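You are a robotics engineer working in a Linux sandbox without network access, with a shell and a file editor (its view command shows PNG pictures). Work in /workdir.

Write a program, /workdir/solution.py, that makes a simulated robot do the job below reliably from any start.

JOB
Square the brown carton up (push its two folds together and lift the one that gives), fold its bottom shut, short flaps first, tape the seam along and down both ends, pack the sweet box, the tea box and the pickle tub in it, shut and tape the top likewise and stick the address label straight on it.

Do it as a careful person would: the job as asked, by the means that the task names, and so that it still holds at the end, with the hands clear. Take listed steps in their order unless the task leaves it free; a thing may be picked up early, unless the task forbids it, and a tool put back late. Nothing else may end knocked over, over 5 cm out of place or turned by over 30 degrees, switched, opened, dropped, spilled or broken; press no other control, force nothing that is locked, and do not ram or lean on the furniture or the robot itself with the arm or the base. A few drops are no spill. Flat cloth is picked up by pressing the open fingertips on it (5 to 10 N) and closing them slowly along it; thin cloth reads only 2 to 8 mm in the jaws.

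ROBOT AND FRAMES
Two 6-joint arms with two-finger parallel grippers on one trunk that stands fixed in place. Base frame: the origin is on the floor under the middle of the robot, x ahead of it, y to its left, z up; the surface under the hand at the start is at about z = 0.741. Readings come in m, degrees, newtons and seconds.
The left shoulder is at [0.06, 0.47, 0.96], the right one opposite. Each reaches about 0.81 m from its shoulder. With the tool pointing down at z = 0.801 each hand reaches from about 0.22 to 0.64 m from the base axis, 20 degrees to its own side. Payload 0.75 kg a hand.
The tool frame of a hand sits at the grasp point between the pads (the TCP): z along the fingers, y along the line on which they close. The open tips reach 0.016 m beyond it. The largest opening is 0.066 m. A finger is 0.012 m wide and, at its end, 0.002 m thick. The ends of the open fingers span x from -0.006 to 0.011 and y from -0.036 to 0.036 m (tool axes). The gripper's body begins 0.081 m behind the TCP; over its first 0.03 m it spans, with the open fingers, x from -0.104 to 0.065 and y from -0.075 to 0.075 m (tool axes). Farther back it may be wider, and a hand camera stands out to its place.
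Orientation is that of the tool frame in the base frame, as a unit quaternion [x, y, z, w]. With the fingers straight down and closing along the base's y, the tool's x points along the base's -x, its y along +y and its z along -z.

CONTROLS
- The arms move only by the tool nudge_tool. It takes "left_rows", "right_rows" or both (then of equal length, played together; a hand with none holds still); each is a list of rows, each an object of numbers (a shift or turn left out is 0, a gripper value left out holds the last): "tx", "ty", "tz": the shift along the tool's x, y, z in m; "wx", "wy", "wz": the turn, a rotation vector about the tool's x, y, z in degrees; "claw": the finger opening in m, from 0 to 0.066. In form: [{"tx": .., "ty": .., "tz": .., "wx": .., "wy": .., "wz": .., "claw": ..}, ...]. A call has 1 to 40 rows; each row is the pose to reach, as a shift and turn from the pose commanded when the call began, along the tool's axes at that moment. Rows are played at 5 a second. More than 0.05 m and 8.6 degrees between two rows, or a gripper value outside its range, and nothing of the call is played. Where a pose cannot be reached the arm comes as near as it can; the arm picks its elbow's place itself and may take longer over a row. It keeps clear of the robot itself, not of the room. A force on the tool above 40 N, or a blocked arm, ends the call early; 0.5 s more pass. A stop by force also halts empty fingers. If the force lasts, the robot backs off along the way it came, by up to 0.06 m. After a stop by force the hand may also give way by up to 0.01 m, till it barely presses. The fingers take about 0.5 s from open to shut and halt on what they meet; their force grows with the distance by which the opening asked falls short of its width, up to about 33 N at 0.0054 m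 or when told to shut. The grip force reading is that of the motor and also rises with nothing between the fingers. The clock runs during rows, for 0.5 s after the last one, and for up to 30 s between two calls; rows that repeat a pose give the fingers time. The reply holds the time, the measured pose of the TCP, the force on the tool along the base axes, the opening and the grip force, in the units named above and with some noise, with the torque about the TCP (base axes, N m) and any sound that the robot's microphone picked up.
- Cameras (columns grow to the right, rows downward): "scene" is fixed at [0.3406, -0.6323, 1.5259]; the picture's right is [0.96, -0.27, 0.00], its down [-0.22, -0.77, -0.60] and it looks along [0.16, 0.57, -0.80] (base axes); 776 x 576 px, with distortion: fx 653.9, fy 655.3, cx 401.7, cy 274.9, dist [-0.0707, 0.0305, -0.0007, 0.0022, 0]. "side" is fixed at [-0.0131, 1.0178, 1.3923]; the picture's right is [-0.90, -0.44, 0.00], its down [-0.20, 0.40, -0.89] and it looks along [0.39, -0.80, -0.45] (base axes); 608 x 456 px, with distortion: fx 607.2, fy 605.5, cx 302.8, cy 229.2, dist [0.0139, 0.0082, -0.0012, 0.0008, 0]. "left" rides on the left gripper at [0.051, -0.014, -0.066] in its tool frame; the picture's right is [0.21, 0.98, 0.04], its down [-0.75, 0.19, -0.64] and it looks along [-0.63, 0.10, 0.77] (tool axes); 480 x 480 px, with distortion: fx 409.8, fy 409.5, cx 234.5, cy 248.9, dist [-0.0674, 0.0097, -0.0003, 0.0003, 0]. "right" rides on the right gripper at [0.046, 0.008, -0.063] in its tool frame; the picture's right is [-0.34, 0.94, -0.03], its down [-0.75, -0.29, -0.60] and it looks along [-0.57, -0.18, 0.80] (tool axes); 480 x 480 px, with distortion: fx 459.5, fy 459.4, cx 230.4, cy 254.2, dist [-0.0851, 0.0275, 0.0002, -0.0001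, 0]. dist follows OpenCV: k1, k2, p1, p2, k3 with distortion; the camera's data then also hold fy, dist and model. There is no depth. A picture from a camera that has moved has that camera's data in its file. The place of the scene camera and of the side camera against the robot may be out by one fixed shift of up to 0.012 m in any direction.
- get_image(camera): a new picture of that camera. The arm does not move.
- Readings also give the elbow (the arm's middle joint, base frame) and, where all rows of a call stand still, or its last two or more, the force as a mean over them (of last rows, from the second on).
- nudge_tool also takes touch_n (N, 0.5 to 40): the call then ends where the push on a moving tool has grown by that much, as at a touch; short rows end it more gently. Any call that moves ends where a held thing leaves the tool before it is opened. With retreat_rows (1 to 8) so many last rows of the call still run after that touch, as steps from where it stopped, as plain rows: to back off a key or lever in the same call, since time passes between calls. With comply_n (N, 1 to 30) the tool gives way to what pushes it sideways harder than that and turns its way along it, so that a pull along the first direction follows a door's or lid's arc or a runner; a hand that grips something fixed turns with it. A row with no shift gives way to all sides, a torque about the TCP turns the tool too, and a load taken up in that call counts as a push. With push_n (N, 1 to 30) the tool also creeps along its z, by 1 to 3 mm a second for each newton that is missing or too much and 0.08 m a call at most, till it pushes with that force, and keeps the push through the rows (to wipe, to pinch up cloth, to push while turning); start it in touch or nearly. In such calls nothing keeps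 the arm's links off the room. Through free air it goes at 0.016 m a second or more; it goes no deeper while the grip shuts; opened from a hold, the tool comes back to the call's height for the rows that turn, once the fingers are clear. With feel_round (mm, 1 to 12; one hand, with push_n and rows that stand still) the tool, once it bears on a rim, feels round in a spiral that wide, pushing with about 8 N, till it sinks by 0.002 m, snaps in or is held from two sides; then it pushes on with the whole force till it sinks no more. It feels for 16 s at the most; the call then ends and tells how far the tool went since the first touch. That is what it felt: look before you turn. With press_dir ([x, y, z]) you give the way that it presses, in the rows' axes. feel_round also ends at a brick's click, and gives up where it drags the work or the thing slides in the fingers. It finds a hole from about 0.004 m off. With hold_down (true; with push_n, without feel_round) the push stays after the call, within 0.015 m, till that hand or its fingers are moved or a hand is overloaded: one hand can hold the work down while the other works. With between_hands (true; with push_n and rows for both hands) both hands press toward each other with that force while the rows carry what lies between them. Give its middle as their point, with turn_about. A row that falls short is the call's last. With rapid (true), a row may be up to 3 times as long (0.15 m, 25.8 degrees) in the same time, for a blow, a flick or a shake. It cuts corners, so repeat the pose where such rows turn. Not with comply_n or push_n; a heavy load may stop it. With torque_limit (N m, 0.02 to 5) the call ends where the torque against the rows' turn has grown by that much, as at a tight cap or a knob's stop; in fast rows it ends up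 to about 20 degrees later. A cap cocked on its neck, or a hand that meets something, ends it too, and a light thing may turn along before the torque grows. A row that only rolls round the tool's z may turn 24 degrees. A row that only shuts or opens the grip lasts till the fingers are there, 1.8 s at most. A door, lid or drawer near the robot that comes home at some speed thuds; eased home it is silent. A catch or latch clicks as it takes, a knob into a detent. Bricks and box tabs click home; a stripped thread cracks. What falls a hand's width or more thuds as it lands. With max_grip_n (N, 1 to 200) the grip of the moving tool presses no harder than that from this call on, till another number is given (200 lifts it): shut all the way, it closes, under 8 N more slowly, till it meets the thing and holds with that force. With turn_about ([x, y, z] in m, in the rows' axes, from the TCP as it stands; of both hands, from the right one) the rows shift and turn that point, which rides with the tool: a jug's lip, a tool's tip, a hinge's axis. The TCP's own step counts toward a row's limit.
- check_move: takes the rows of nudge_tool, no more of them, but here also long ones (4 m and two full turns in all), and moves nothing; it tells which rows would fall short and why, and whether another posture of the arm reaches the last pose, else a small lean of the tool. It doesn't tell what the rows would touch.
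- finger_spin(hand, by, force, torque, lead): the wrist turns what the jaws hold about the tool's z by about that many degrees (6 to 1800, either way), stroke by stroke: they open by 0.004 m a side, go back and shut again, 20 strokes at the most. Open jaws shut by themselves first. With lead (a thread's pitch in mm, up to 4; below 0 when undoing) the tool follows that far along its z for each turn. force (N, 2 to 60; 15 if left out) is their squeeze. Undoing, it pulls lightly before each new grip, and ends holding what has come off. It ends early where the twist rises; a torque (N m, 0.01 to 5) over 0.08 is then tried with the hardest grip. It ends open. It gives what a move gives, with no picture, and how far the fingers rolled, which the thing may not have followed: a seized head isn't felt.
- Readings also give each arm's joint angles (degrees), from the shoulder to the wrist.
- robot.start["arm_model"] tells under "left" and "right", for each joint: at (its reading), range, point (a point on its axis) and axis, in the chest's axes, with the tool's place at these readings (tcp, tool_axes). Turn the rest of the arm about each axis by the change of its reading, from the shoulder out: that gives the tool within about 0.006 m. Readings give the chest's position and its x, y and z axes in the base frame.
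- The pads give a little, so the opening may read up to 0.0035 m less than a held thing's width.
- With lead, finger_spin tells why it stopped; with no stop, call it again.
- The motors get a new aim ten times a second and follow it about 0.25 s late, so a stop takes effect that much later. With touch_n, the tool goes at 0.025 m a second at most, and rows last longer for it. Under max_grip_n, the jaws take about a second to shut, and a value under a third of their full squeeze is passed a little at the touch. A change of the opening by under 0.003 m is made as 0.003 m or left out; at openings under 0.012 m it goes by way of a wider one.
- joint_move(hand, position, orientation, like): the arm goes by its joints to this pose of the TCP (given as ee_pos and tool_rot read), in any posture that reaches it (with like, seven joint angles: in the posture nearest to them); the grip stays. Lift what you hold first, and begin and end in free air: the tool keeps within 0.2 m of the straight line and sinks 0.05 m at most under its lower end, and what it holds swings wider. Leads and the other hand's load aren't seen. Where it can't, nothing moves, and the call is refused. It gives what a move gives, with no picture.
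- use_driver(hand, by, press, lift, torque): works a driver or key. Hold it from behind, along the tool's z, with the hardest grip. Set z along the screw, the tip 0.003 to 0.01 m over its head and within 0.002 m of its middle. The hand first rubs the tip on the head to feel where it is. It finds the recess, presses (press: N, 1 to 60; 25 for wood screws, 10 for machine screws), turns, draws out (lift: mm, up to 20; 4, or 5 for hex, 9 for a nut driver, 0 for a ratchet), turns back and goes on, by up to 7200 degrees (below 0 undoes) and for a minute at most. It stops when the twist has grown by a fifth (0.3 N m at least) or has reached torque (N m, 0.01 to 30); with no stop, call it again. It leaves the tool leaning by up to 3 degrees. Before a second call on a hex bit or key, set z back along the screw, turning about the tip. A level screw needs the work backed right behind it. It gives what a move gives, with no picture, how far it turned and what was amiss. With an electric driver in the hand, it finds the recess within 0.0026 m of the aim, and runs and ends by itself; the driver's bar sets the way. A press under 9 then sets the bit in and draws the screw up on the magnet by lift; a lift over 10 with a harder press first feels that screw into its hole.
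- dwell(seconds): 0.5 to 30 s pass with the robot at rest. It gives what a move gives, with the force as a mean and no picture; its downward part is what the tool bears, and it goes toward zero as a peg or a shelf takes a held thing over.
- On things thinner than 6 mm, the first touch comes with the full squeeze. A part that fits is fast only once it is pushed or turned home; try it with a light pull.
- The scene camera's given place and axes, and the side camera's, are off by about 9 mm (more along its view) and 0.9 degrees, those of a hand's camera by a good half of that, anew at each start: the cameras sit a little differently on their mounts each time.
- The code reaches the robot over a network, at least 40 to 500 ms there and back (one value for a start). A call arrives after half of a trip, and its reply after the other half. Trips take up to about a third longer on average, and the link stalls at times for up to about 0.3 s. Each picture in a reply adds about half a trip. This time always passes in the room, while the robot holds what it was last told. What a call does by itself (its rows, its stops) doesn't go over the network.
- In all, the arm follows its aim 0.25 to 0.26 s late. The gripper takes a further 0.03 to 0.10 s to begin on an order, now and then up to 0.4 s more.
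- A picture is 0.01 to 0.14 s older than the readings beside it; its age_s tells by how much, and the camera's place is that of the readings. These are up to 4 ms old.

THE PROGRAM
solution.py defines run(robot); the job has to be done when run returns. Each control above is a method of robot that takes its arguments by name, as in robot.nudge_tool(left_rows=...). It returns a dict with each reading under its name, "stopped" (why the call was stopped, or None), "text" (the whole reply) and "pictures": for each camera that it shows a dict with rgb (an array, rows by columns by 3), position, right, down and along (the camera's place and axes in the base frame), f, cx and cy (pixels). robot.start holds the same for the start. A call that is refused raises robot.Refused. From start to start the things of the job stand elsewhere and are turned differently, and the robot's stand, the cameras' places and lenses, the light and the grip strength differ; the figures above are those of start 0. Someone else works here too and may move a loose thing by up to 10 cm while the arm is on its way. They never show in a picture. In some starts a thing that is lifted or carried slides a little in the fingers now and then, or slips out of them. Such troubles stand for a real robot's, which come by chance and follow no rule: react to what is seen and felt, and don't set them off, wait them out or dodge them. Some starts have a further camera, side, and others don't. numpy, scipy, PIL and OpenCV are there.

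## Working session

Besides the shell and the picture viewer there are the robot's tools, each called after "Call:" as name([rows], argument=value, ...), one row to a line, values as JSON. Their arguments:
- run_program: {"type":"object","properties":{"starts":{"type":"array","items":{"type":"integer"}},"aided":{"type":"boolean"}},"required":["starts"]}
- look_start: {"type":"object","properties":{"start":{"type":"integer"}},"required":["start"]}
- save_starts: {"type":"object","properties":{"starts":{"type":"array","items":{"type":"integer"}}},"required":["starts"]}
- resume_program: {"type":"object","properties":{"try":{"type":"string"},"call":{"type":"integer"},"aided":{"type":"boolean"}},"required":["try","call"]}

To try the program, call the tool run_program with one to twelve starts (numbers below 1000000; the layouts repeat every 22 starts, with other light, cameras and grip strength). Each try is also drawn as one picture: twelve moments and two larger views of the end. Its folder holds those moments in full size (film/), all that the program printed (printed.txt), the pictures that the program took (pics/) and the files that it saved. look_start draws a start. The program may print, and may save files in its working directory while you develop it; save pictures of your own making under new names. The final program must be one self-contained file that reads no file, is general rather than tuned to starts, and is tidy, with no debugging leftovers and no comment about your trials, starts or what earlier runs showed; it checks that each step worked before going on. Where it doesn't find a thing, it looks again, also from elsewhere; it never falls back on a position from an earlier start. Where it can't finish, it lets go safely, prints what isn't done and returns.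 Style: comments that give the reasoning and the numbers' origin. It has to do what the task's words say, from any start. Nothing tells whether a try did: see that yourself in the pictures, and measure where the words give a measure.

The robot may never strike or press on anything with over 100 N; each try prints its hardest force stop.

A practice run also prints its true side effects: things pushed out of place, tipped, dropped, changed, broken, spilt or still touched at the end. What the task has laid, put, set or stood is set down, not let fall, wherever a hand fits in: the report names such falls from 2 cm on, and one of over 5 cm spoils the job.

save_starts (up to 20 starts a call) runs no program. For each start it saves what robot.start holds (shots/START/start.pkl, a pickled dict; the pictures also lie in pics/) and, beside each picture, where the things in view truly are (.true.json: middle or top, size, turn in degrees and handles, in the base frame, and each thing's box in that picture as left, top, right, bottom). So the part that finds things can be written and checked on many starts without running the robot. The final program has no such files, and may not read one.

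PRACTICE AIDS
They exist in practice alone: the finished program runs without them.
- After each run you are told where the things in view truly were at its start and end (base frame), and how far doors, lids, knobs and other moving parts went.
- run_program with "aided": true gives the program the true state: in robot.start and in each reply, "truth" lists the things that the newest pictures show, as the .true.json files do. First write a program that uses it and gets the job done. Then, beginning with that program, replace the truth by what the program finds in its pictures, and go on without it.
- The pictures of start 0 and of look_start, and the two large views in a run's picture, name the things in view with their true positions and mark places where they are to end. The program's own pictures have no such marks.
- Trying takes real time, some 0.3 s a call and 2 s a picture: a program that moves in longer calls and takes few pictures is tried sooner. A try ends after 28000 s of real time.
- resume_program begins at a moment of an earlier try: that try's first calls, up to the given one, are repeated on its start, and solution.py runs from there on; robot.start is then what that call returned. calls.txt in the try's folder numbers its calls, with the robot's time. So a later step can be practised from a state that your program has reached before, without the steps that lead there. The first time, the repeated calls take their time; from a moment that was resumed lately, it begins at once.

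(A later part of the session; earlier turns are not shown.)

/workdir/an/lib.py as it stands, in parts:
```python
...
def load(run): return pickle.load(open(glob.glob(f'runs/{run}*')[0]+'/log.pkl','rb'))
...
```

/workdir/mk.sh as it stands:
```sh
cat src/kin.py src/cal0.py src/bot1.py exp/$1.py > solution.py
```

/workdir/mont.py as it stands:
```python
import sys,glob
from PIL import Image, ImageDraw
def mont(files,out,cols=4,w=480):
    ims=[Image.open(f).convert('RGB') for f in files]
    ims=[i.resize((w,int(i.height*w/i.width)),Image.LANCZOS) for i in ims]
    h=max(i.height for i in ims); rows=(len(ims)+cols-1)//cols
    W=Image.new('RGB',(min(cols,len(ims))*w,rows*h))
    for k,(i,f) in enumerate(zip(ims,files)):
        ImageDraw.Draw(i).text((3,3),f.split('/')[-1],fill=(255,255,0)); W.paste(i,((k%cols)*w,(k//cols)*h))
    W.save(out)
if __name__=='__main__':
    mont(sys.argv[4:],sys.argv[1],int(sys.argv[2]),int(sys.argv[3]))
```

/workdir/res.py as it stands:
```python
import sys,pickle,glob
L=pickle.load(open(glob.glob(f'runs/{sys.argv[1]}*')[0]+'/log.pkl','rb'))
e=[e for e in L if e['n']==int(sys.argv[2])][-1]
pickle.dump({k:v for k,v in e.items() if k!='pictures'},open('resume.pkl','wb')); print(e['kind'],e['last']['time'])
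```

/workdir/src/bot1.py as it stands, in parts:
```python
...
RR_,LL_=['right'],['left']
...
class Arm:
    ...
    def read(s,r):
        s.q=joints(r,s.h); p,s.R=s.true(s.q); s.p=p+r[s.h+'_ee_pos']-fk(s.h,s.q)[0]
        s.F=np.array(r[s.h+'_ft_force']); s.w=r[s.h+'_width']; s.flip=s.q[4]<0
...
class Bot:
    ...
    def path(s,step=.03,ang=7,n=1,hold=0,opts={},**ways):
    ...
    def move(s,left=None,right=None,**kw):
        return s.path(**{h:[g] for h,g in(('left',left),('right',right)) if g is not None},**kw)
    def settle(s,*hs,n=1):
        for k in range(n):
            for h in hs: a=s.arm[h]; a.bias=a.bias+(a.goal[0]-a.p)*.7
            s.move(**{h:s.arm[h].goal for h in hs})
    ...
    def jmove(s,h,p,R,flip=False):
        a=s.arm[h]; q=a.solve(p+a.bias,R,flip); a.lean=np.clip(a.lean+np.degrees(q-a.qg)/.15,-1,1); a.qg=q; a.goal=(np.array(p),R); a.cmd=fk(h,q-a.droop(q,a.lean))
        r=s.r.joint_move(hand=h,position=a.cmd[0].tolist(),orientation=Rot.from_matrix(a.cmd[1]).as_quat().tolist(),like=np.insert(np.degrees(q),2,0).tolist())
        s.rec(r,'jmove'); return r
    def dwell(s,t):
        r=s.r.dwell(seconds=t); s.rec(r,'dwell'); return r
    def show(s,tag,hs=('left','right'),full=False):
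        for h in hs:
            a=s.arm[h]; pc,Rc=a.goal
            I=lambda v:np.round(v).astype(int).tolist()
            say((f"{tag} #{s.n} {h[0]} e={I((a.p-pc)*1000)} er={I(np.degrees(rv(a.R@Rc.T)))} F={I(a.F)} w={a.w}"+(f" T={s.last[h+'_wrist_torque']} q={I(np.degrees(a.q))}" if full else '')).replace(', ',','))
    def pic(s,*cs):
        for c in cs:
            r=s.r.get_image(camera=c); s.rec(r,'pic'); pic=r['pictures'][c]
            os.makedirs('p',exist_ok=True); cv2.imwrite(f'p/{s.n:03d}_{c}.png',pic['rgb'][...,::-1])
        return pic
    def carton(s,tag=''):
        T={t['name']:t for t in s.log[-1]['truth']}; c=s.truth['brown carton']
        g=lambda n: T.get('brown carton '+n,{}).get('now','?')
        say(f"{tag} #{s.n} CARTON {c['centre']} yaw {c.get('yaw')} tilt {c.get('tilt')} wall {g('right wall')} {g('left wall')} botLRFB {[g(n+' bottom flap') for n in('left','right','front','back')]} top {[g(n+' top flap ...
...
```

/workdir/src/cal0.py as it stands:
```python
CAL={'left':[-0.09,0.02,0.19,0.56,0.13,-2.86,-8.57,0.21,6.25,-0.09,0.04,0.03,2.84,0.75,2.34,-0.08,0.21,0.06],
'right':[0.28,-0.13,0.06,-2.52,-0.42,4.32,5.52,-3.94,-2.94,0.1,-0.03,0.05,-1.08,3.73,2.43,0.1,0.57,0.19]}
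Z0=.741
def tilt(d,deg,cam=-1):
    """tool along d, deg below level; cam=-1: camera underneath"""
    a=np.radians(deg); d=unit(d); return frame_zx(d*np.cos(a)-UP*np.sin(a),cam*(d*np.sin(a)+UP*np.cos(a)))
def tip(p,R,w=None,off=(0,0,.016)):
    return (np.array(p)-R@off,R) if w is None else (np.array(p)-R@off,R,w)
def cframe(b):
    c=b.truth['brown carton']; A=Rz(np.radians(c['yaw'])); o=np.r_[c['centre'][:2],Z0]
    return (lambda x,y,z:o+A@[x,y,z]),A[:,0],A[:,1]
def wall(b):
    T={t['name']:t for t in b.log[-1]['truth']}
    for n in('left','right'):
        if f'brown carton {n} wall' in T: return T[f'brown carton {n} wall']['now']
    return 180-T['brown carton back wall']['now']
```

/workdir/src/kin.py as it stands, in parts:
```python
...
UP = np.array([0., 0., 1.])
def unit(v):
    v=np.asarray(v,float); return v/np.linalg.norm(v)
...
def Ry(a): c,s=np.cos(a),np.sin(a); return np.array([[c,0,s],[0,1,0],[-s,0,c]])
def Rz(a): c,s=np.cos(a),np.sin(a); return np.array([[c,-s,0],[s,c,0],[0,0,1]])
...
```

View /workdir/v/a.png

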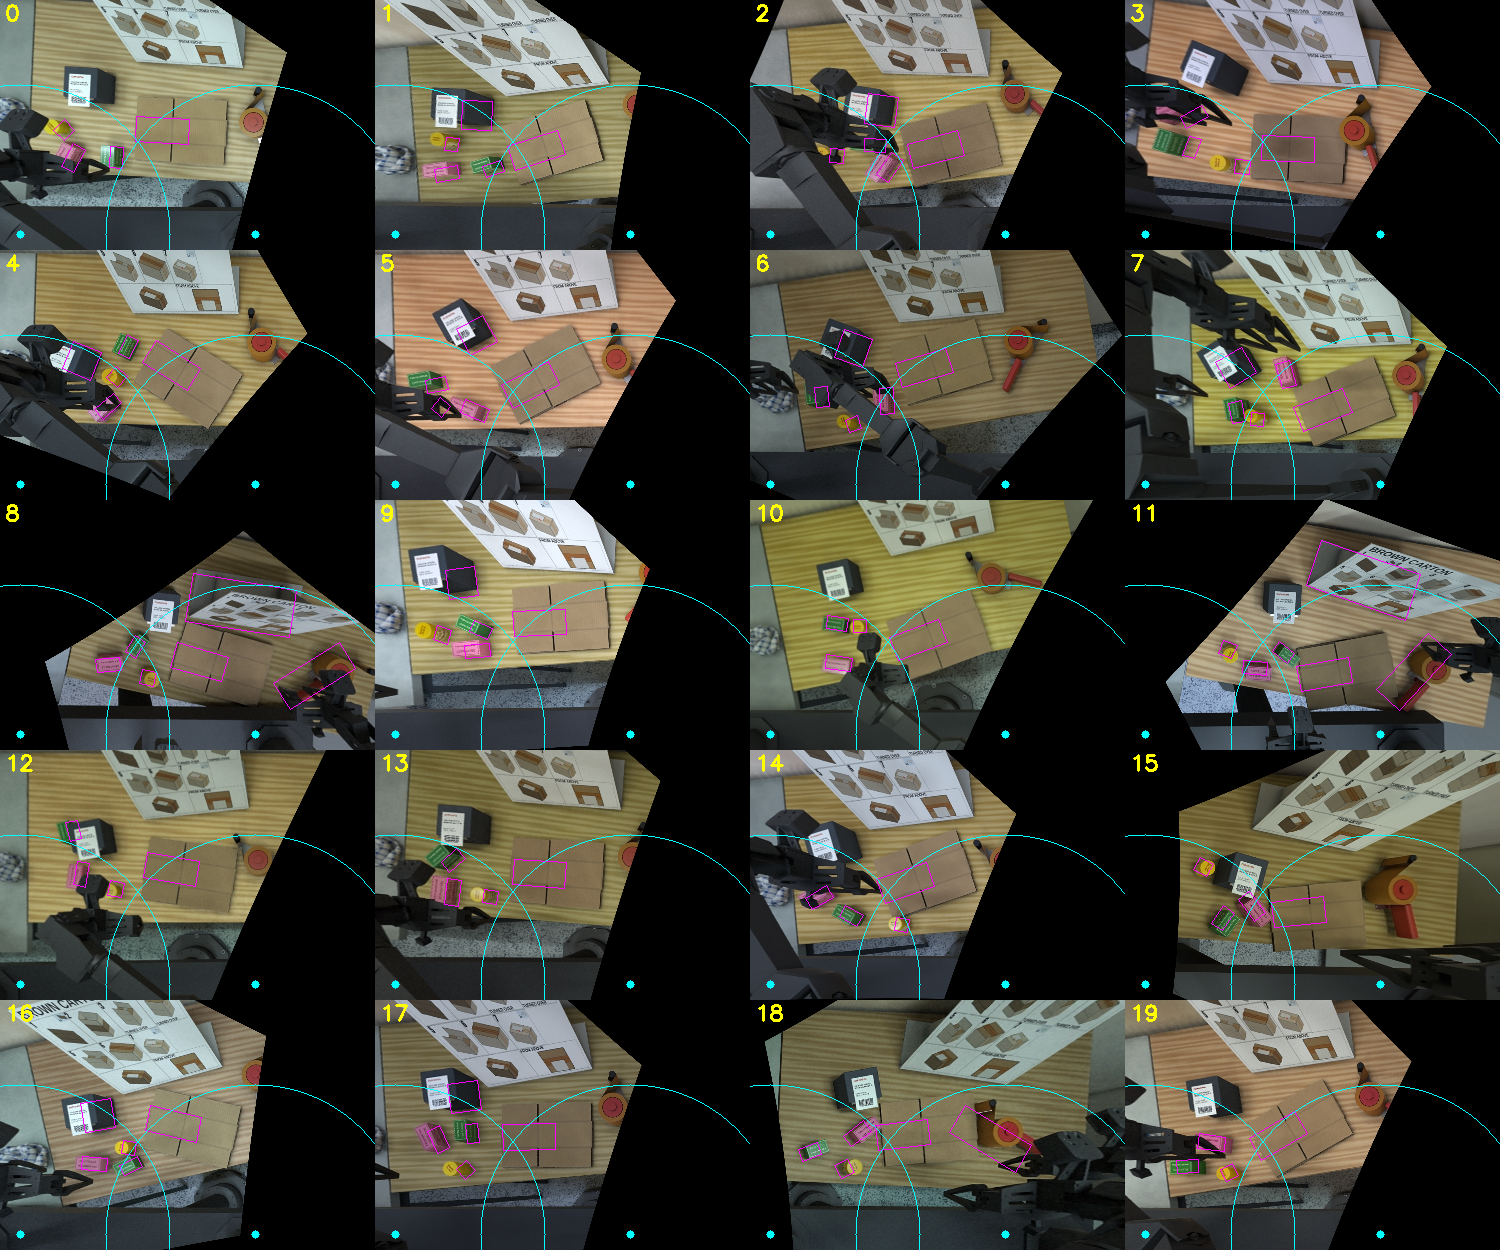

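```bash
cd /workdir && cat > exp/e6.py <<'E'
def main(b):
    P,a,u=cframe(b)
    RL=tilt(a,68,1); RR=tilt(-a,58); CL=(.010,0,.0155); CR=(-.001,0,.0155)
    b.jmove('right',*tip(P(.27,0,.15),RR))
    b.jmove('left',*tip(P(-.11,0,.15),RL)); b.pic('scene')
    b.move(left=tip(P(-.109,0,.014),RL,None,CL),right=tip(P(.262,0,.015),RR,None,CR),hold=3); b.settle('left','right'); b.show('settled')
    b.move(left=tip(P(-.109,0,-.001),RL,None,CL),right=tip(P(.262,0,.0075),RR,None,CR),hold=2); b.show('down')
    def at(r,el,t=58): return tip(P(-.109+r*np.cos(np.radians(el)),0,.0075+r*np.sin(np.radians(el))),tilt(-a,t),None,CR)
    for r,el in((.355,0),(.348,0),(.341,0),(.34,2),(.34,4),(.34,7),(.337,10),(.337,13),(.337,16)):
        b.move(right=at(r,el),step=.005,hold=1); b.show(f'{r} {el} th={wall(b)} tilt={b.truth["brown carton"]["tilt"]}',RR_)
    b.pic('side','scene')
    if wall(b)<10: return
    P,a,u=cframe(b)
    def arc(th):
        t=np.radians(th); return tip(P(.105+.15*np.cos(t),0,.004+.15*np.sin(t)),tilt(-a,58-max(th-40,0)*.6),None,CR)
    b.move(left=tip(b.L.p+b.L.R@CL-UP*.002,tilt(a,52,1),None,CL))
    for th in(50,60,70,80,90,95,90,80,70,60,50,40,30):
        b.move(right=arc(th),step=.008); b.show(f'{th} th={wall(b)} tilt={b.truth["brown carton"]["tilt"]}',RR_)
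        if th==95: b.pic('side','scene'); b.carton()
    b.move(right=(b.R.goal[0]+a*.03+UP*.05,b.R.goal[1])); b.carton(); b.dwell(5); b.carton(); b.pic('scene')
E
sh mk.sh e6
```

```text
(no output)
```

Call:
run_program(starts=[0], aided=true)

```text
start 0: the program ran to its end; ended at 24 s after 17 calls; force stops 0; side effects: parcel right is still touched; parcel back is still touched; parcel left is still touched; picture: runs/007_start0/film.png
truly, at the start (base frame, m): brown carton middle [0.477, -0.1, 0.743], turned -93.0 degrees; sweet box middle [0.367, 0.255, 0.76], turned -28.0 degrees; brown carton inside top [0.432, -0.098, 0.82], turned -93.0 degrees; tea box middle [0.37, 0.083, 0.762], turned 177.0 degrees; pickle tub middle [0.48, 0.294, 0.761], turned -135.0 degrees; address label middle [0.605, 0.148, 0.816], turned -93.0 degrees; brown carton left bottom flap middle [0.394, -0.066, 0.75], turned to 0.0 degrees (shut 90.0, open 0.0); brown carton front bottom flap middle [0.388, -0.096, 0.743], turned to 0.0 degrees (shut 90.0, open 0.0); brown carton back bottom flap middle [0.38, -0.245, 0.752], turned to 0.0 degrees (shut 90.0, open 0.0); brown carton left wall middle [0.478, -0.07, 0.75], turned to 2.0 degrees (shut 90.0, open 0.0); brown carton right bottom flap middle [0.383, -0.276, 0.746], turned to -0.0 degrees (shut 90.0, open 0.0); brown carton back wall middle [0.469, -0.25, 0.752], turned to 178.0 degrees (shut 90.0, open 0.0); brown carton right wall middle [0.467, -0.28, 0.746], turned to 2.0 degrees (shut 90.0, open 0.0); brown carton left top flap middle [0.563, -0.075, 0.75], turned to 0.0 degrees (shut 90.0, open 0.0); brown carton front top flap middle [0.566, -0.105, 0.743], turned to 0.0 degrees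 (shut 90.0, open 0.0); brown carton back top flap middle [0.558, -0.255, 0.752], turned to 0.0 degrees (shut 90.0, open 0.0)
truly, at the end (base frame, m): brown carton middle [0.48, -0.086, 0.769], turned -94.0 degrees; sweet box middle [0.367, 0.255, 0.76], turned -28.0 degrees; brown carton inside top [0.438, -0.064, 0.844], turned -94.0 degrees; tea box middle [0.37, 0.083, 0.762], turned 177.0 degrees; pickle tub middle [0.48, 0.294, 0.761], turned -135.0 degrees; address label middle [0.605, 0.148, 0.816], turned -93.0 degrees; brown carton left wall middle [0.482, -0.055, 0.768], turned to 2.0 degrees (shut 90.0, open 0.0); brown carton right wall middle [0.468, -0.26, 0.816], turned to 2.0 degrees (shut 90.0, open 0.0); brown carton left top flap middle [0.567, -0.061, 0.767], turned to 0.0 degrees (shut 90.0, open 0.0); brown carton back wall middle [0.47, -0.229, 0.815], turned to 178.0 degrees (shut 90.0, open 0.0); brown carton right top flap middle [0.553, -0.266, 0.815], turned to -0.0 degrees (shut 90.0, open 0.0); brown carton left bottom flap middle [0.398, -0.049, 0.769], turned to 0.0 degrees (shut 90.0, open 0.0); brown carton front top flap middle [0.569, -0.092, 0.768], turned to 0.0 degrees (shut 90.0, open 0.0); brown carton back top flap middle [0.559, -0.235, 0.814], turned to 0.0 degrees (shut 90.0, open 0.0); brown carton back bottom flap middle [0.382, -0.222, 0.816], turned to 0.0 degrees (shut 90.0, open 0.0); brown carton front bottom flap middle [0.391, -0.08, 0.77], turned to -0.0 degrees (shut 90.0, open 0.0)
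truly, parts that move: brown carton left bottom flap turns from 90 (shut) to 0 (open) degrees: 0 at the start, 0 to 0 on the way, 0 at the end; brown carton front bottom flap turns from 90 (shut) to 0 (open) degrees: 0 at the start, 0 to 0 on the way, -0 at the end; brown carton back bottom flap turns from 90 (shut) to 0 (open) degrees: 0 at the start, 0 to 0 on the way, 0 at the end; brown carton left wall turns from 90 (shut) to 0 (open) degrees: 2 at the start, 2 to 2 on the way, 2 at the end; brown carton right bottom flap turns from 90 (shut) to 0 (open) degrees: -0 at the start, -0 to -0 on the way, -0 at the end; brown carton back wall turns from 90 (shut) to 0 (open) degrees: 178 at the start, 178 to 178 on the way, 178 at the end; brown carton right wall turns from 90 (shut) to 0 (open) degrees: 2 at the start, 2 to 2 on the way, 2 at the end; brown carton left top flap turns from 90 (shut) to 0 (open) degrees: 0 at the start, 0 to 0 on the way, 0 at the end
```

```bash
cd /workdir && cat > last.sh <<'E'
D=$(ls -d runs/* | tail -1); echo $D; cat $D/log.txt | cut -c1-${2:-220}
[ -n "$1" ] && python3 mont.py v/a.png $1 ${3:-500} $(ls $D/p/*.png | tail -${4:-6})
E
sh last.sh 3
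```

```text
runs/007_start0
settled #5 l e=[-1,0,-1] er=[0,0,0] F=[-1,0,2] w=0.066
settled #5 r e=[0,2,0] er=[0,-1,0] F=[4,0,3] w=0.066
down #6 l e=[1,0,7] er=[0,0,0] F=[-8,8,11] w=0.066
down #6 r e=[-1,5,3] er=[0,-1,1] F=[-3,0,9] w=0.0658
0.355 0 th=2.0 tilt=1 #7 r e=[-2,-5,-1] er=[0,0,0] F=[-3,-3,3] w=0.066
0.348 0 th=2.0 tilt=1 #8 r e=[-1,-9,-1] er=[0,0,-1] F=[-6,-4,1] w=0.066
0.341 0 th=2.0 tilt=1 #9 r e=[0,-13,-1] er=[-1,0,-1] F=[-5,-6,3] w=0.066
0.34 2 th=2.0 tilt=1 #10 r e=[1,-13,-3] er=[-1,0,-1] F=[2,-5,-5] w=0.066
0.34 4 th=2.0 tilt=3 #11 r e=[3,-14,-3] er=[-1,-1,-1] F=[5,-6,-5] w=0.066
0.34 7 th=2.0 tilt=6 #12 r e=[1,-14,-4] er=[0,0,-1] F=[3,-5,-3] w=0.066
0.337 10 th=2.0 tilt=9 #13 r e=[2,-17,-4] er=[-1,0,-1] F=[0,-7,-4] w=0.066
0.337 13 th=2.0 tilt=11 #14 r e=[2,-17,-3] er=[-1,0,-2] F=[-1,-7,-3] w=0.066
0.337 16 th=2.0 tilt=14 #15 r e=[2,-18,-3] er=[-1,0,-2] F=[0,-8,-2] w=0.066
real 28
```

View /workdir/v/a.png

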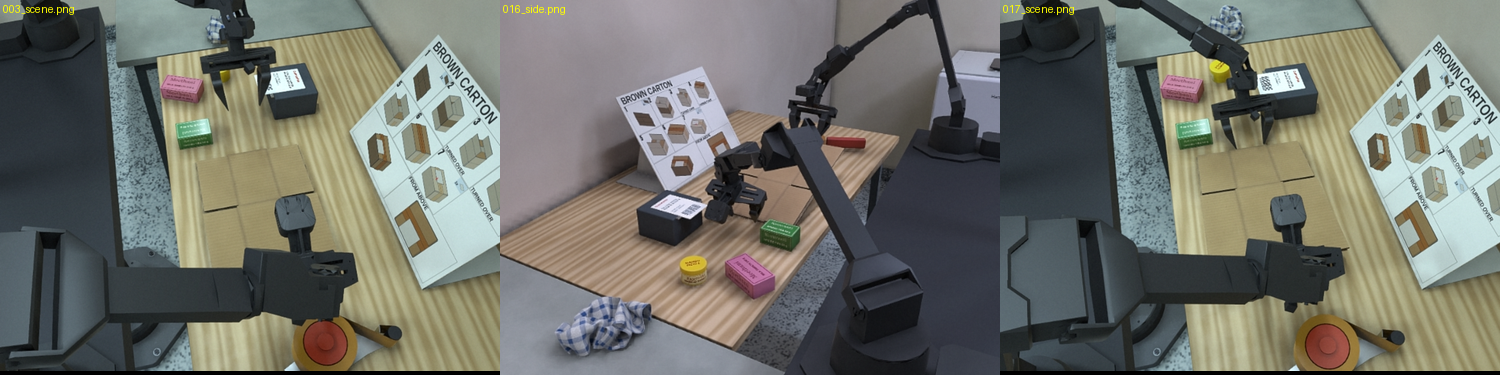

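```bash
cd /workdir && cat > an/t1.py <<'E'
exec(open('an/lib.py').read())
import sys
L=load(sys.argv[1])
for e in L[int(sys.argv[2]):]:
    if e['kind']=='pic': continue
    c=e['truth_all']['brown carton']; A=Rz(np.radians(c['yaw']))@Ry(-np.radians(c['tilt'])); o=np.array(c['centre'])-A[:,2]*.002
    s=f"{e['n']} {c['centre']} {c['tilt']}"
    for h,C in(('left',(.010,0,.0155)),('right',(-.001,0,.0155))):
        a=e['arms'][h]; s+=f" {h[0]} {np.round((a['p']+a['R']@C-o)@A*1000,1)} F{np.round(a['F'])}"
    print(s)
E
python3 an/t1.py 007 5
```

```text
5 [0.477, -0.1, 0.743] 0 l [-108.7   -0.7   13.1] F[-1.  0.  2.] r [259.8   0.5  14.6] F[4. 0. 3.]
6 [0.477, -0.1, 0.743] 0 l [-108.7    0.6    6.4] F[-8.  8. 11.] r [256.7  -1.   10.7] F[-3.  0.  9.]
7 [0.478, -0.095, 0.744] 1 l [-104.7    2.2    7.4] F[-6.  6.  8.] r [256.4   2.2   1. ] F[-3. -3.  3.]
8 [0.479, -0.093, 0.744] 1 l [-105.9    4.4    7.4] F[-6.  7.  9.] r [255.7   2.5   0.9] F[-6. -4.  1.]
9 [0.479, -0.089, 0.744] 1 l [-105.3    7.8    7.6] F[-5.  8. 10.] r [256.1   3.6   1.1] F[-5. -6.  3.]
10 [0.48, -0.089, 0.746] 1 l [-105.5    7.     5.6] F[-5.  8. 10.] r [255.4   3.8   8.4] F[ 2. -5. -5.]
11 [0.48, -0.089, 0.749] 3 l [-105.4    7.     6.2] F[-4.  8. 10.] r [255.6   5.6   8.7] F[ 5. -6. -5.]
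12 [0.48, -0.088, 0.754] 6 l [-104.6    7.1    6.7] F[-6.  7.  9.] r [256.4   4.    6.7] F[ 3. -5. -3.]
13 [0.48, -0.088, 0.759] 9 l [-105.     7.1    7.2] F[-5.  8.  9.] r [255.8   4.8   5.9] F[-0. -7. -4.]
14 [0.48, -0.087, 0.764] 11 l [-104.7    7.1    5.8] F[-6.  8.  9.] r [256.1   5.1  10.4] F[-1. -7. -3.]
15 [0.48, -0.086, 0.769] 14 l [-104.6    7.2    6.1] F[-6.  8. 10.] r [256.2   5.4   9.4] F[-0. -8. -2.]
```

```bash
cd /workdir && python3 res.py 007 11 && sed -n 9,13p runs/007_start0/calls.txt | cut -c1-150 && cat > exp/e7.py <<'E'
def main(b):
    P,a,u=cframe(b)
    for f in(8,12,16,20,25):
        d=b.R.cmd[1].T@unit(b.L.p-b.R.p)
        r=b.move(right=b.R.goal,hold=7,opts=dict(push_n=f,press_dir=d.tolist())); b.show(f'{f} th={wall(b)} tilt={b.truth["brown carton"]["tilt"]} {b.truth["brown carton"]["centre"]}')
        if wall(b)>5: break
    b.pic('left','right')
E
sh mk.sh e7
```

```text
move 16.9
9 13.9 s nudge_tool
10 15.4 s nudge_tool
11 16.9 s nudge_tool
12 18.6 s nudge_tool
13 20.3 s nudge_tool
```

Call:
resume_program(try="007_start0", call=11, aided=true)

```text
start 0: the program ran to its end; ended at 23 s after 5 calls; force stops 0; side effects: parcel right is still touched; parcel back is still touched; parcel left is still touched; picture: runs/008_start0/film.png
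truly, at the start (base frame, m): brown carton middle [0.477, -0.1, 0.743], turned -93.0 degrees; sweet box middle [0.367, 0.255, 0.76], turned -28.0 degrees; brown carton inside top [0.432, -0.098, 0.82], turned -93.0 degrees; tea box middle [0.37, 0.083, 0.762], turned 177.0 degrees; pickle tub middle [0.48, 0.294, 0.761], turned -135.0 degrees; address label middle [0.605, 0.148, 0.816], turned -93.0 degrees; brown carton left bottom flap middle [0.394, -0.066, 0.75], turned to 0.0 degrees (shut 90.0, open 0.0); brown carton front bottom flap middle [0.388, -0.096, 0.743], turned to 0.0 degrees (shut 90.0, open 0.0); brown carton back bottom flap middle [0.38, -0.245, 0.752], turned to 0.0 degrees (shut 90.0, open 0.0); brown carton left wall middle [0.478, -0.07, 0.75], turned to 2.0 degrees (shut 90.0, open 0.0); brown carton right bottom flap middle [0.383, -0.276, 0.746], turned to -0.0 degrees (shut 90.0, open 0.0); brown carton back wall middle [0.469, -0.25, 0.752], turned to 178.0 degrees (shut 90.0, open 0.0); brown carton right wall middle [0.467, -0.28, 0.746], turned to 2.0 degrees (shut 90.0, open 0.0); brown carton left top flap middle [0.563, -0.075, 0.75], turned to 0.0 degrees (shut 90.0, open 0.0); brown carton front top flap middle [0.566, -0.105, 0.743], turned to 0.0 degrees (shut 90.0, open 0.0); brown carton back top flap middle [0.558, -0.255, 0.752], turned to 0.0 degrees (shut 90.0, open 0.0)
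truly, at the end (base frame, m): brown carton middle [0.48, -0.089, 0.743], turned -94.0 degrees; sweet box middle [0.367, 0.255, 0.76], turned -28.0 degrees; brown carton inside top [0.436, -0.086, 0.82], turned -94.0 degrees; tea box middle [0.37, 0.083, 0.762], turned 177.0 degrees; pickle tub middle [0.48, 0.294, 0.761], turned -135.0 degrees; address label middle [0.605, 0.148, 0.816], turned -93.0 degrees; brown carton right wall middle [0.467, -0.268, 0.755], turned to 9.3 degrees (shut 90.0, open 0.0); brown carton left wall middle [0.482, -0.057, 0.76], turned to 9.3 degrees (shut 90.0, open 0.0); brown carton back wall middle [0.47, -0.236, 0.771], turned to 170.7 degrees (shut 90.0, open 0.0); brown carton right top flap middle [0.552, -0.273, 0.755], turned to -0.0 degrees (shut 90.0, open 0.0); brown carton left top flap middle [0.567, -0.063, 0.759], turned to 0.0 degrees (shut 90.0, open 0.0); brown carton left bottom flap middle [0.397, -0.051, 0.76], turned to 0.0 degrees (shut 90.0, open 0.0); red tape gun middle [0.469, -0.5, 0.77], turned 20.0 degrees; brown carton back top flap middle [0.558, -0.242, 0.771], turned to 0.0 degrees (shut 90.0, open 0.0); brown carton front top flap middle [0.569, -0.095, 0.743], turned to 0.0 degrees (shut 90.0, open 0.0); brown carton back bottom flap middle [0.381, -0.23, 0.772], turned to 0.0 degrees (shut 90.0, open 0.0)
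truly, parts that move: brown carton left bottom flap turns from 90 (shut) to 0 (open) degrees: 0 at the start, 0 to 0 on the way, 0 at the end; brown carton front bottom flap turns from 90 (shut) to 0 (open) degrees: 0 at the start, 0 to 0 on the way, 0 at the end; brown carton back bottom flap turns from 90 (shut) to 0 (open) degrees: 0 at the start, 0 to 0 on the way, 0 at the end; brown carton left wall turns from 90 (shut) to 0 (open) degrees: 2 at the start, 2 to 9.3 on the way, 9.3 at the end; brown carton right bottom flap turns from 90 (shut) to 0 (open) degrees: -0 at the start, -0 to -0 on the way, -0 at the end; brown carton back wall turns from 90 (shut) to 0 (open) degrees: 178 at the start, 170.7 to 178 on the way, 170.7 at the end; brown carton right wall turns from 90 (shut) to 0 (open) degrees: 2 at the start, 2 to 9.3 on the way, 9.3 at the end; brown carton left top flap turns from 90 (shut) to 0 (open) degrees: 0 at the start, 0 to 0 on the way, 0 at the end
```

```bash
cd /workdir && sh last.sh 2 400
```

```text
runs/008_start0
8 th=2.0 tilt=3 [0.48,-0.088,0.749] #13 l e=[11,7,7] er=[-1,0,1] F=[-6,8,9] w=0.066
8 th=2.0 tilt=3 [0.48,-0.088,0.749] #13 r e=[3,-14,-3] er=[-1,-1,-2] F=[3,-10,-3] w=0.066
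12 th=9.3 tilt=0 [0.48,-0.089,0.743] #14 l e=[11,7,7] er=[-1,0,1] F=[-5,8,10] w=0.066
12 th=9.3 tilt=0 [0.48,-0.089,0.743] #14 r e=[3,-13,-4] er=[-1,0,-2] F=[-2,-12,-1] w=0.066
real 8
```

```bash
cd /workdir; python3 -c "
import pickle
L=pickle.load(open('runs/008_start0/log.pkl','rb'))
print(L[2]['last']['text'])
"; python3 res.py 007 15 && cat > exp/e7.py <<'E'
def main(b):
    P,a,u=cframe(b); CL=(.010,0,.0155); CR=(-.001,0,.0155)
    for f in(12,16,20,25):
        d=b.R.cmd[1].T@unit(b.L.p-b.R.p)
        r=b.move(right=b.R.goal,hold=7,opts=dict(push_n=f,press_dir=d.tolist())); b.show(f'{f} th={wall(b)} tilt={b.truth["brown carton"]["tilt"]} {b.truth["brown carton"]["centre"]}')
        if wall(b)>5: break
    b.dwell(1); b.show('after'); b.carton()
    P,a,u=cframe(b)
    def arc(th):
        t=np.radians(th); return tip(P(.105+.15*np.cos(t),0,.004+.15*np.sin(t)),tilt(-a,58-max(th-40,0)*.6),None,CR)
    b.move(left=tip(b.L.p+b.L.R@CL-UP*.002,tilt(a,52,1),None,CL))
    for th in(50,60,70,80,90,95,90,80,70,60,50,40,30):
        b.move(right=arc(th),step=.008); b.show(f'{th} th={wall(b)} tilt={b.truth["brown carton"]["tilt"]}',RR_)
        if th==95: b.pic('side','scene'); b.carton()
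    b.move(right=(b.R.goal[0]+a*.03+UP*.05,b.R.goal[1])); b.carton(); b.dwell(5); b.carton(); b.pic('scene')
E
sh mk.sh e7
```

```text
time: 22.6
left_ee_pos: [0.4937, 0.0297, 0.7576]
left_tool_rot: [0.697, -0.69, 0.137, 0.135]
left_ft_force: [-5.0, 7.7, 9.5]
left_mean force: [-5.23, 8.54, 9.8]
left_wrist_torque: [-0.08, 0.32, -0.04]
left_width: 0.066
left_grip_force: 0.1
left_joint angles: [40.1, 59.8, 0.0, 53.1, 20.7, 53.9, 120.3]
left_elbow: [0.2811, 0.2841, 1.0591]
right_ee_pos: [0.4736, -0.3539, 0.7853]
right_tool_rot: [-0.662, 0.695, 0.175, 0.22]
right_ft_force: [-2.5, -11.5, -1.1]
right_mean force: [-1.19, -11.18, -2.19]
right_wrist_torque: [-0.09, 0.01, 0.42]
right_width: 0.066
right_grip_force: 0.1
right_joint angles: [1.4, 31.5, 0.0, 108.9, 48.5, 45.3, -122.8]
right_elbow: [0.268, -0.4649, 1.1853]
right joints allow a turn about the tool's z of: [290.0, -50.0]
chest position: [0.0, -0.0, 0.96]
chest axes: [[1.0, 0.0, 0.0002], [0.0, 1.0, 0.0001], [-0.0002, -0.0001, 1.0]]
move 23.6
```

Call:
resume_program(try="007_start0", call=15, aided=true)

```text
start 0: the program ran to its end; ended at 58 s after 23 calls; force stops 0; side effects: the hand isn't clear of parcel; picture: runs/009_start0/film.png
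truly, at the start (base frame, m): brown carton middle [0.477, -0.1, 0.743], turned -93.0 degrees; sweet box middle [0.367, 0.255, 0.76], turned -28.0 degrees; brown carton inside top [0.432, -0.098, 0.82], turned -93.0 degrees; tea box middle [0.37, 0.083, 0.762], turned 177.0 degrees; pickle tub middle [0.48, 0.294, 0.761], turned -135.0 degrees; address label middle [0.605, 0.148, 0.816], turned -93.0 degrees; brown carton left bottom flap middle [0.394, -0.066, 0.75], turned to 0.0 degrees (shut 90.0, open 0.0); brown carton front bottom flap middle [0.388, -0.096, 0.743], turned to 0.0 degrees (shut 90.0, open 0.0); brown carton back bottom flap middle [0.38, -0.245, 0.752], turned to 0.0 degrees (shut 90.0, open 0.0); brown carton left wall middle [0.478, -0.07, 0.75], turned to 2.0 degrees (shut 90.0, open 0.0); brown carton right bottom flap middle [0.383, -0.276, 0.746], turned to -0.0 degrees (shut 90.0, open 0.0); brown carton back wall middle [0.469, -0.25, 0.752], turned to 178.0 degrees (shut 90.0, open 0.0); brown carton right wall middle [0.467, -0.28, 0.746], turned to 2.0 degrees (shut 90.0, open 0.0); brown carton left top flap middle [0.563, -0.075, 0.75], turned to 0.0 degrees (shut 90.0, open 0.0); brown carton front top flap middle [0.566, -0.105, 0.743], turned to 0.0 degrees (shut 90.0, open 0.0); brown carton back top flap middle [0.558, -0.255, 0.752], turned to 0.0 degrees (shut 90.0, open 0.0)
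truly, at the end (base frame, m): brown carton middle [0.483, -0.089, 0.743], turned -93.0 degrees; sweet box middle [0.367, 0.255, 0.76], turned -28.0 degrees; brown carton inside top [0.439, -0.086, 0.82], turned -93.0 degrees; tea box middle [0.37, 0.083, 0.762], turned 177.0 degrees; pickle tub middle [0.48, 0.294, 0.761], turned -135.0 degrees; address label middle [0.605, 0.149, 0.816], turned -93.0 degrees; brown carton left wall middle [0.486, -0.047, 0.786], turned to 31.2 degrees (shut 90.0, open 0.0); brown carton left top flap middle [0.571, -0.052, 0.786], turned to 0.0 degrees (shut 90.0, open 0.0); brown carton right wall middle [0.474, -0.259, 0.782], turned to 31.2 degrees (shut 90.0, open 0.0); brown carton back wall middle [0.477, -0.217, 0.825], turned to 148.8 degrees (shut 90.0, open 0.0); brown carton left bottom flap middle [0.401, -0.042, 0.786], turned to 0.0 degrees (shut 90.0, open 0.0); brown carton right bottom flap middle [0.389, -0.254, 0.782], turned to 0.0 degrees (shut 90.0, open 0.0); brown carton front top flap middle [0.572, -0.094, 0.743], turned to 0.0 degrees (shut 90.0, open 0.0); brown carton right top flap middle [0.559, -0.263, 0.782], turned to -0.0 degrees (shut 90.0, open 0.0); brown carton back bottom flap middle [0.388, -0.212, 0.825], turned to 0.0 degrees (shut 90.0, open 0.0); brown carton front bottom flap middle [0.395, -0.084, 0.743], turned to 0.6 degrees (shut 90.0, open 0.0)
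truly, parts that move: brown carton left bottom flap turns from 90 (shut) to 0 (open) degrees: 0 at the start, 0 to 0 on the way, 0 at the end; brown carton front bottom flap turns from 90 (shut) to 0 (open) degrees: 0 at the start, 0 to 0.6 on the way, 0.6 at the end; brown carton back bottom flap turns from 90 (shut) to 0 (open) degrees: 0 at the start, 0 to 0 on the way, 0 at the end; brown carton left wall turns from 90 (shut) to 0 (open) degrees: 2 at the start, 2 to 81.2 on the way, 31.2 at the end; brown carton right bottom flap turns from 90 (shut) to 0 (open) degrees: -0 at the start, -0 to -0 on the way, 0 at the end; brown carton back wall turns from 90 (shut) to 0 (open) degrees: 178 at the start, 98.8 to 178 on the way, 148.8 at the end; brown carton right wall turns from 90 (shut) to 0 (open) degrees: 2 at the start, 2 to 81.2 on the way, 31.2 at the end; brown carton left top flap turns from 90 (shut) to 0 (open) degrees: 0 at the start, 0 to 0 on the way, 0 at the end
```

```bash
cd /workdir && sh last.sh 3 400
```

```text
runs/009_start0
12 th=2.7 tilt=14 [0.481,-0.086,0.769] #17 l e=[11,7,7] er=[0,0,1] F=[-6,8,9] w=0.066
12 th=2.7 tilt=14 [0.481,-0.086,0.769] #17 r e=[6,-18,-2] er=[-1,-1,-2] F=[-3,-12,1] w=0.0659
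16 th=41.1 tilt=0 [0.481,-0.089,0.744] #18 l e=[12,7,7] er=[-1,0,1] F=[-5,7,8] w=0.066
16 th=41.1 tilt=0 [0.481,-0.089,0.744] #18 r e=[12,5,2] er=[-1,-2,-2] F=[-4,-12,8] w=0.0659
after #19 l e=[12,7,7] er=[-1,0,1] F=[-4,8,10] w=0.066
after #19 r e=[12,5,2] er=[-1,-2,-2] F=[-4,-12,8] w=0.0659
 #19 CARTON [0.481, -0.089, 0.744] yaw -93.0 tilt 0 wall 41.1 41.1 botLRFB [0, ?, 0, 0.0] top [0, -0, 0, 0.0]
50 th=53.2 tilt=1 #21 r e=[15,3,3] er=[0,-2,-3] F=[-3,-12,11] w=0.066
60 th=68.1 tilt=1 #22 r e=[17,12,8] er=[1,-2,-3] F=[-2,-8,11] w=0.0655
70 th=80.3 tilt=2 #23 r e=[18,18,7] er=[1,-2,-4] F=[0,-6,14] w=0.0655
80 th=81.2 tilt=11 #24 r e=[7,28,-5] er=[0,-1,0] F=[0,-2,3] w=0.066
90 th=46.9 tilt=34 #25 r e=[2,27,-9] er=[0,-1,0] F=[-4,-1,2] w=0.066
95 th=45.6 tilt=39 #26 r e=[2,28,-8] er=[0,0,0] F=[-5,-3,2] w=0.066
 #28 CARTON [0.484, -0.068, 0.816] yaw -94.0 tilt 39 wall 45.3 45.3 botLRFB [0, -0, ?, 0.0] top [0, -0, 0, 0.0]
90 th=45.1 tilt=36 #29 r e=[2,31,-10] er=[0,0,0] F=[6,2,-4] w=0.066
80 th=45.0 tilt=27 #30 r e=[1,30,-12] er=[0,0,0] F=[6,0,-4] w=0.066
70 th=45.0 tilt=20 #31 r e=[1,31,-11] er=[0,0,0] F=[6,2,-3] w=0.066
60 th=45.4 tilt=15 #32 r e=[-1,32,-12] er=[0,0,0] F=[5,2,-3] w=0.066
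50 th=45.4 tilt=11 #33 r e=[-1,32,-12] er=[0,0,0] F=[6,0,-3] w=0.066
40 th=45.4 tilt=6 #34 r e=[-1,30,-8] er=[0,0,0] F=[-2,0,2] w=0.066
30 th=45.4 tilt=0 #35 r e=[1,30,-10] er=[0,0,0] F=[0,0,1] w=0.066
 #36 CARTON [0.483, -0.089, 0.743] yaw -93.0 tilt 0 wall 31.4 31.4 botLRFB [0, 0, ?, 0.0] top [0, -0, 0, 0.0]
 #37 CARTON [0.483, -0.089, 0.743] yaw -93.0 tilt 0 wall 31.2 31.2 botLRFB [0, 0, 0.6, 0.0] top [0, -0, 0, ?]
real 47
```

```bash
cd /workdir; tail -3 runs/009_start0/calls.txt; python3 res.py 009 37 && cat > exp/e8.py <<'E'
def main(b):
    P,a,u=cframe(b); CR=(-.001,0,.0155)
    b.move(left=(b.L.goal[0]+UP*.12-a*.03,b.L.goal[1],0.))
    RL=tilt(u,42)
    b.jmove('left',*tip(P(-.02,-.17,.1),RL))
    b.path(left=[tip(P(-.02,-.14,.03),RL),tip(P(-.02,-.11,.02),RL),tip(P(-.02,-.11,.002),RL)],hold=2); b.show('press',LL_)
    def arc(th,r=.125):
        t=np.radians(th); return tip(P(.105+r*np.cos(t)+.004*np.sin(t),0,.004+r*np.sin(t)-.004*np.cos(t)),tilt(-a,np.interp(th,[30,90,140],[0,20,45])),None,CR)
    p,R=arc(30,.165); b.jmove('right',p+UP*.08,R)
    b.move(right=arc(28,.165)); b.move(right=arc(30,.145)); cur=30
    for top,hold in((90,0),(110,0),(110,8),(125,0),(135,0)):
        b.path(right=[arc(t) for t in range(cur+5,top+1,5)],hold=1); b.show(f'{top} th={wall(b)}',RR_)
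        if hold: b.dwell(hold)
        if top==135: b.pic('scene')
        cur=max(35,top-70); b.path(right=[arc(t) for t in range(top,cur-1,-5)],hold=1); b.carton('released')
    b.dwell(10); b.carton(); b.pic('scene')
E
sh mk.sh e8
```

```text
36 52.5 s nudge_tool
37 58.1 s dwell
38 58.3 s get_image
dwell 58.1
```

Call:
resume_program(try="009_start0", call=37, aided=true)

```text
start 0: the program ran to its end; ended at 129 s after 21 calls; force stops 0; side effects: parcel front bottom is still touched; picture: runs/010_start0/film.png
truly, at the start (base frame, m): brown carton middle [0.477, -0.1, 0.743], turned -93.0 degrees; sweet box middle [0.367, 0.255, 0.76], turned -28.0 degrees; brown carton inside top [0.432, -0.098, 0.82], turned -93.0 degrees; tea box middle [0.37, 0.083, 0.762], turned 177.0 degrees; pickle tub middle [0.48, 0.294, 0.761], turned -135.0 degrees; address label middle [0.605, 0.148, 0.816], turned -93.0 degrees; brown carton left bottom flap middle [0.394, -0.066, 0.75], turned to 0.0 degrees (shut 90.0, open 0.0); brown carton front bottom flap middle [0.388, -0.096, 0.743], turned to 0.0 degrees (shut 90.0, open 0.0); brown carton back bottom flap middle [0.38, -0.245, 0.752], turned to 0.0 degrees (shut 90.0, open 0.0); brown carton left wall middle [0.478, -0.07, 0.75], turned to 2.0 degrees (shut 90.0, open 0.0); brown carton right bottom flap middle [0.383, -0.276, 0.746], turned to -0.0 degrees (shut 90.0, open 0.0); brown carton back wall middle [0.469, -0.25, 0.752], turned to 178.0 degrees (shut 90.0, open 0.0); brown carton right wall middle [0.467, -0.28, 0.746], turned to 2.0 degrees (shut 90.0, open 0.0); brown carton left top flap middle [0.563, -0.075, 0.75], turned to 0.0 degrees (shut 90.0, open 0.0); brown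 carton front top flap middle [0.566, -0.105, 0.743], turned to 0.0 degrees (shut 90.0, open 0.0); brown carton back top flap middle [0.558, -0.255, 0.752], turned to 0.0 degrees (shut 90.0, open 0.0)
truly, at the end (base frame, m): brown carton middle [0.48, -0.014, 0.743], turned -90.0 degrees; sweet box middle [0.367, 0.255, 0.76], turned -28.0 degrees; brown carton inside top [0.436, -0.014, 0.82], turned -90.0 degrees; tea box middle [0.367, 0.117, 0.762], turned -180.0 degrees; pickle tub middle [0.48, 0.294, 0.761], turned -135.0 degrees; address label middle [0.605, 0.149, 0.816], turned -93.0 degrees; brown carton front bottom flap middle [0.391, -0.014, 0.743], turned to -0.0 degrees (shut 90.0, open 0.0); brown carton back bottom flap middle [0.391, -0.142, 0.824], turned to 0.0 degrees (shut 90.0, open 0.0); brown carton left bottom flap middle [0.395, 0.028, 0.785], turned to 0.7 degrees (shut 90.0, open 0.0); brown carton right wall middle [0.479, -0.185, 0.782], turned to 31.0 degrees (shut 90.0, open 0.0); brown carton right bottom flap middle [0.394, -0.184, 0.782], turned to 0.0 degrees (shut 90.0, open 0.0); brown carton back wall middle [0.48, -0.143, 0.824], turned to 149.0 degrees (shut 90.0, open 0.0); brown carton right top flap middle [0.564, -0.185, 0.782], turned to -0.0 degrees (shut 90.0, open 0.0); brown carton left wall middle [0.48, 0.027, 0.785], turned to 31.0 degrees (shut 90.0, open 0.0); brown carton back top flap middle [0.568, -0.143, 0.824], turned to 0.0 degrees (shut 90.0, open 0.0); brown carton left top flap middle [0.565, 0.027, 0.784], turned to 1.6 degrees (shut 90.0, open 0.0)
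truly, parts that move: brown carton left bottom flap turns from 90 (shut) to 0 (open) degrees: 0 at the start, 0 to 0.7 on the way, 0.7 at the end; brown carton front bottom flap turns from 90 (shut) to 0 (open) degrees: 0 at the start, 0 to 0.6 on the way, -0 at the end; brown carton back bottom flap turns from 90 (shut) to 0 (open) degrees: 0 at the start, 0 to 0 on the way, 0 at the end; brown carton left wall turns from 90 (shut) to 0 (open) degrees: 2 at the start, 2 to 81.2 on the way, 31 at the end; brown carton right bottom flap turns from 90 (shut) to 0 (open) degrees: -0 at the start, -0 to -0 on the way, 0 at the end; brown carton back wall turns from 90 (shut) to 0 (open) degrees: 178 at the start, 98.8 to 178 on the way, 149 at the end; brown carton right wall turns from 90 (shut) to 0 (open) degrees: 2 at the start, 2 to 81.2 on the way, 31 at the end; brown carton left top flap turns from 90 (shut) to 0 (open) degrees: 0 at the start, 0 to 2.5 on the way, 1.6 at the end
```

```bash
cd /workdir && sh last.sh 2 400
```

```text
runs/010_start0
press #41 l e=[5,-4,10] er=[-1,-1,-1] F=[-2,6,9] w=0.0
TEXT ['the right wrist leant on something, up to 22 N']
STOP stopped in row 3 (right hand): the arm was blocked (hand on something outside); the commanded pose is now the measured one
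TEXT ['the right wrist leant on something, up to 32 N']
STOP stopped in row 1 (right hand): the arm was blocked (hand on something outside); the commanded pose is now the measured one
TEXT ['the right wrist leant on something, up to 21 N']
90 th=53.1 #45 r e=[6,-13,3] er=[0,0,-1] F=[-1,-4,1] w=0.066
TEXT ['the right wrist leant on something, up to 25 N']
released #46 CARTON [0.48, -0.014, 0.743] yaw -90.0 tilt 0 wall 31.1 31.1 botLRFB [0.7, ?, -0, 0.0] top [?, -0, 0, 0.0]
TEXT ['the right wrist leant on something, up to 25 N']
110 th=31.1 #47 r e=[-3,-2,-4] er=[0,0,0] F=[0,-1,-4] w=0.066
released #48 CARTON [0.48, -0.014, 0.743] yaw -90.0 tilt 0 wall 31.1 31.1 botLRFB [0.7, ?, -0, 0.0] top [?, -0, 0, 0.0]
110 th=31.1 #49 r e=[-2,-4,-2] er=[0,0,-1] F=[1,0,-3] w=0.066
released #51 CARTON [0.48, -0.014, 0.743] yaw -90.0 tilt 0 wall 31.1 31.1 botLRFB [0.7, ?, -0, 0.0] top [?, -0, 0, 0.0]
125 th=31.1 #52 r e=[-2,-5,-1] er=[0,0,0] F=[-6,-2,2] w=0.066
released #53 CARTON [0.48, -0.014, 0.743] yaw -90.0 tilt 0 wall 31.1 31.1 botLRFB [0.7, ?, -0, 0.0] top [?, -0, 0, 0.0]
135 th=31.1 #54 r e=[-1,-3,0] er=[0,0,0] F=[-3,-1,2] w=0.066
released #56 CARTON [0.48, -0.014, 0.743] yaw -90.0 tilt 0 wall 31.1 31.1 botLRFB [0.7, 0, -0, 0.0] top [1.6, -0, ?, 0.0]
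 #57 CARTON [0.48, -0.014, 0.743] yaw -90.0 tilt 0 wall 31.0 31.0 botLRFB [0.7, 0, -0, 0.0] top [1.6, -0, ?, 0.0]
real 77
```

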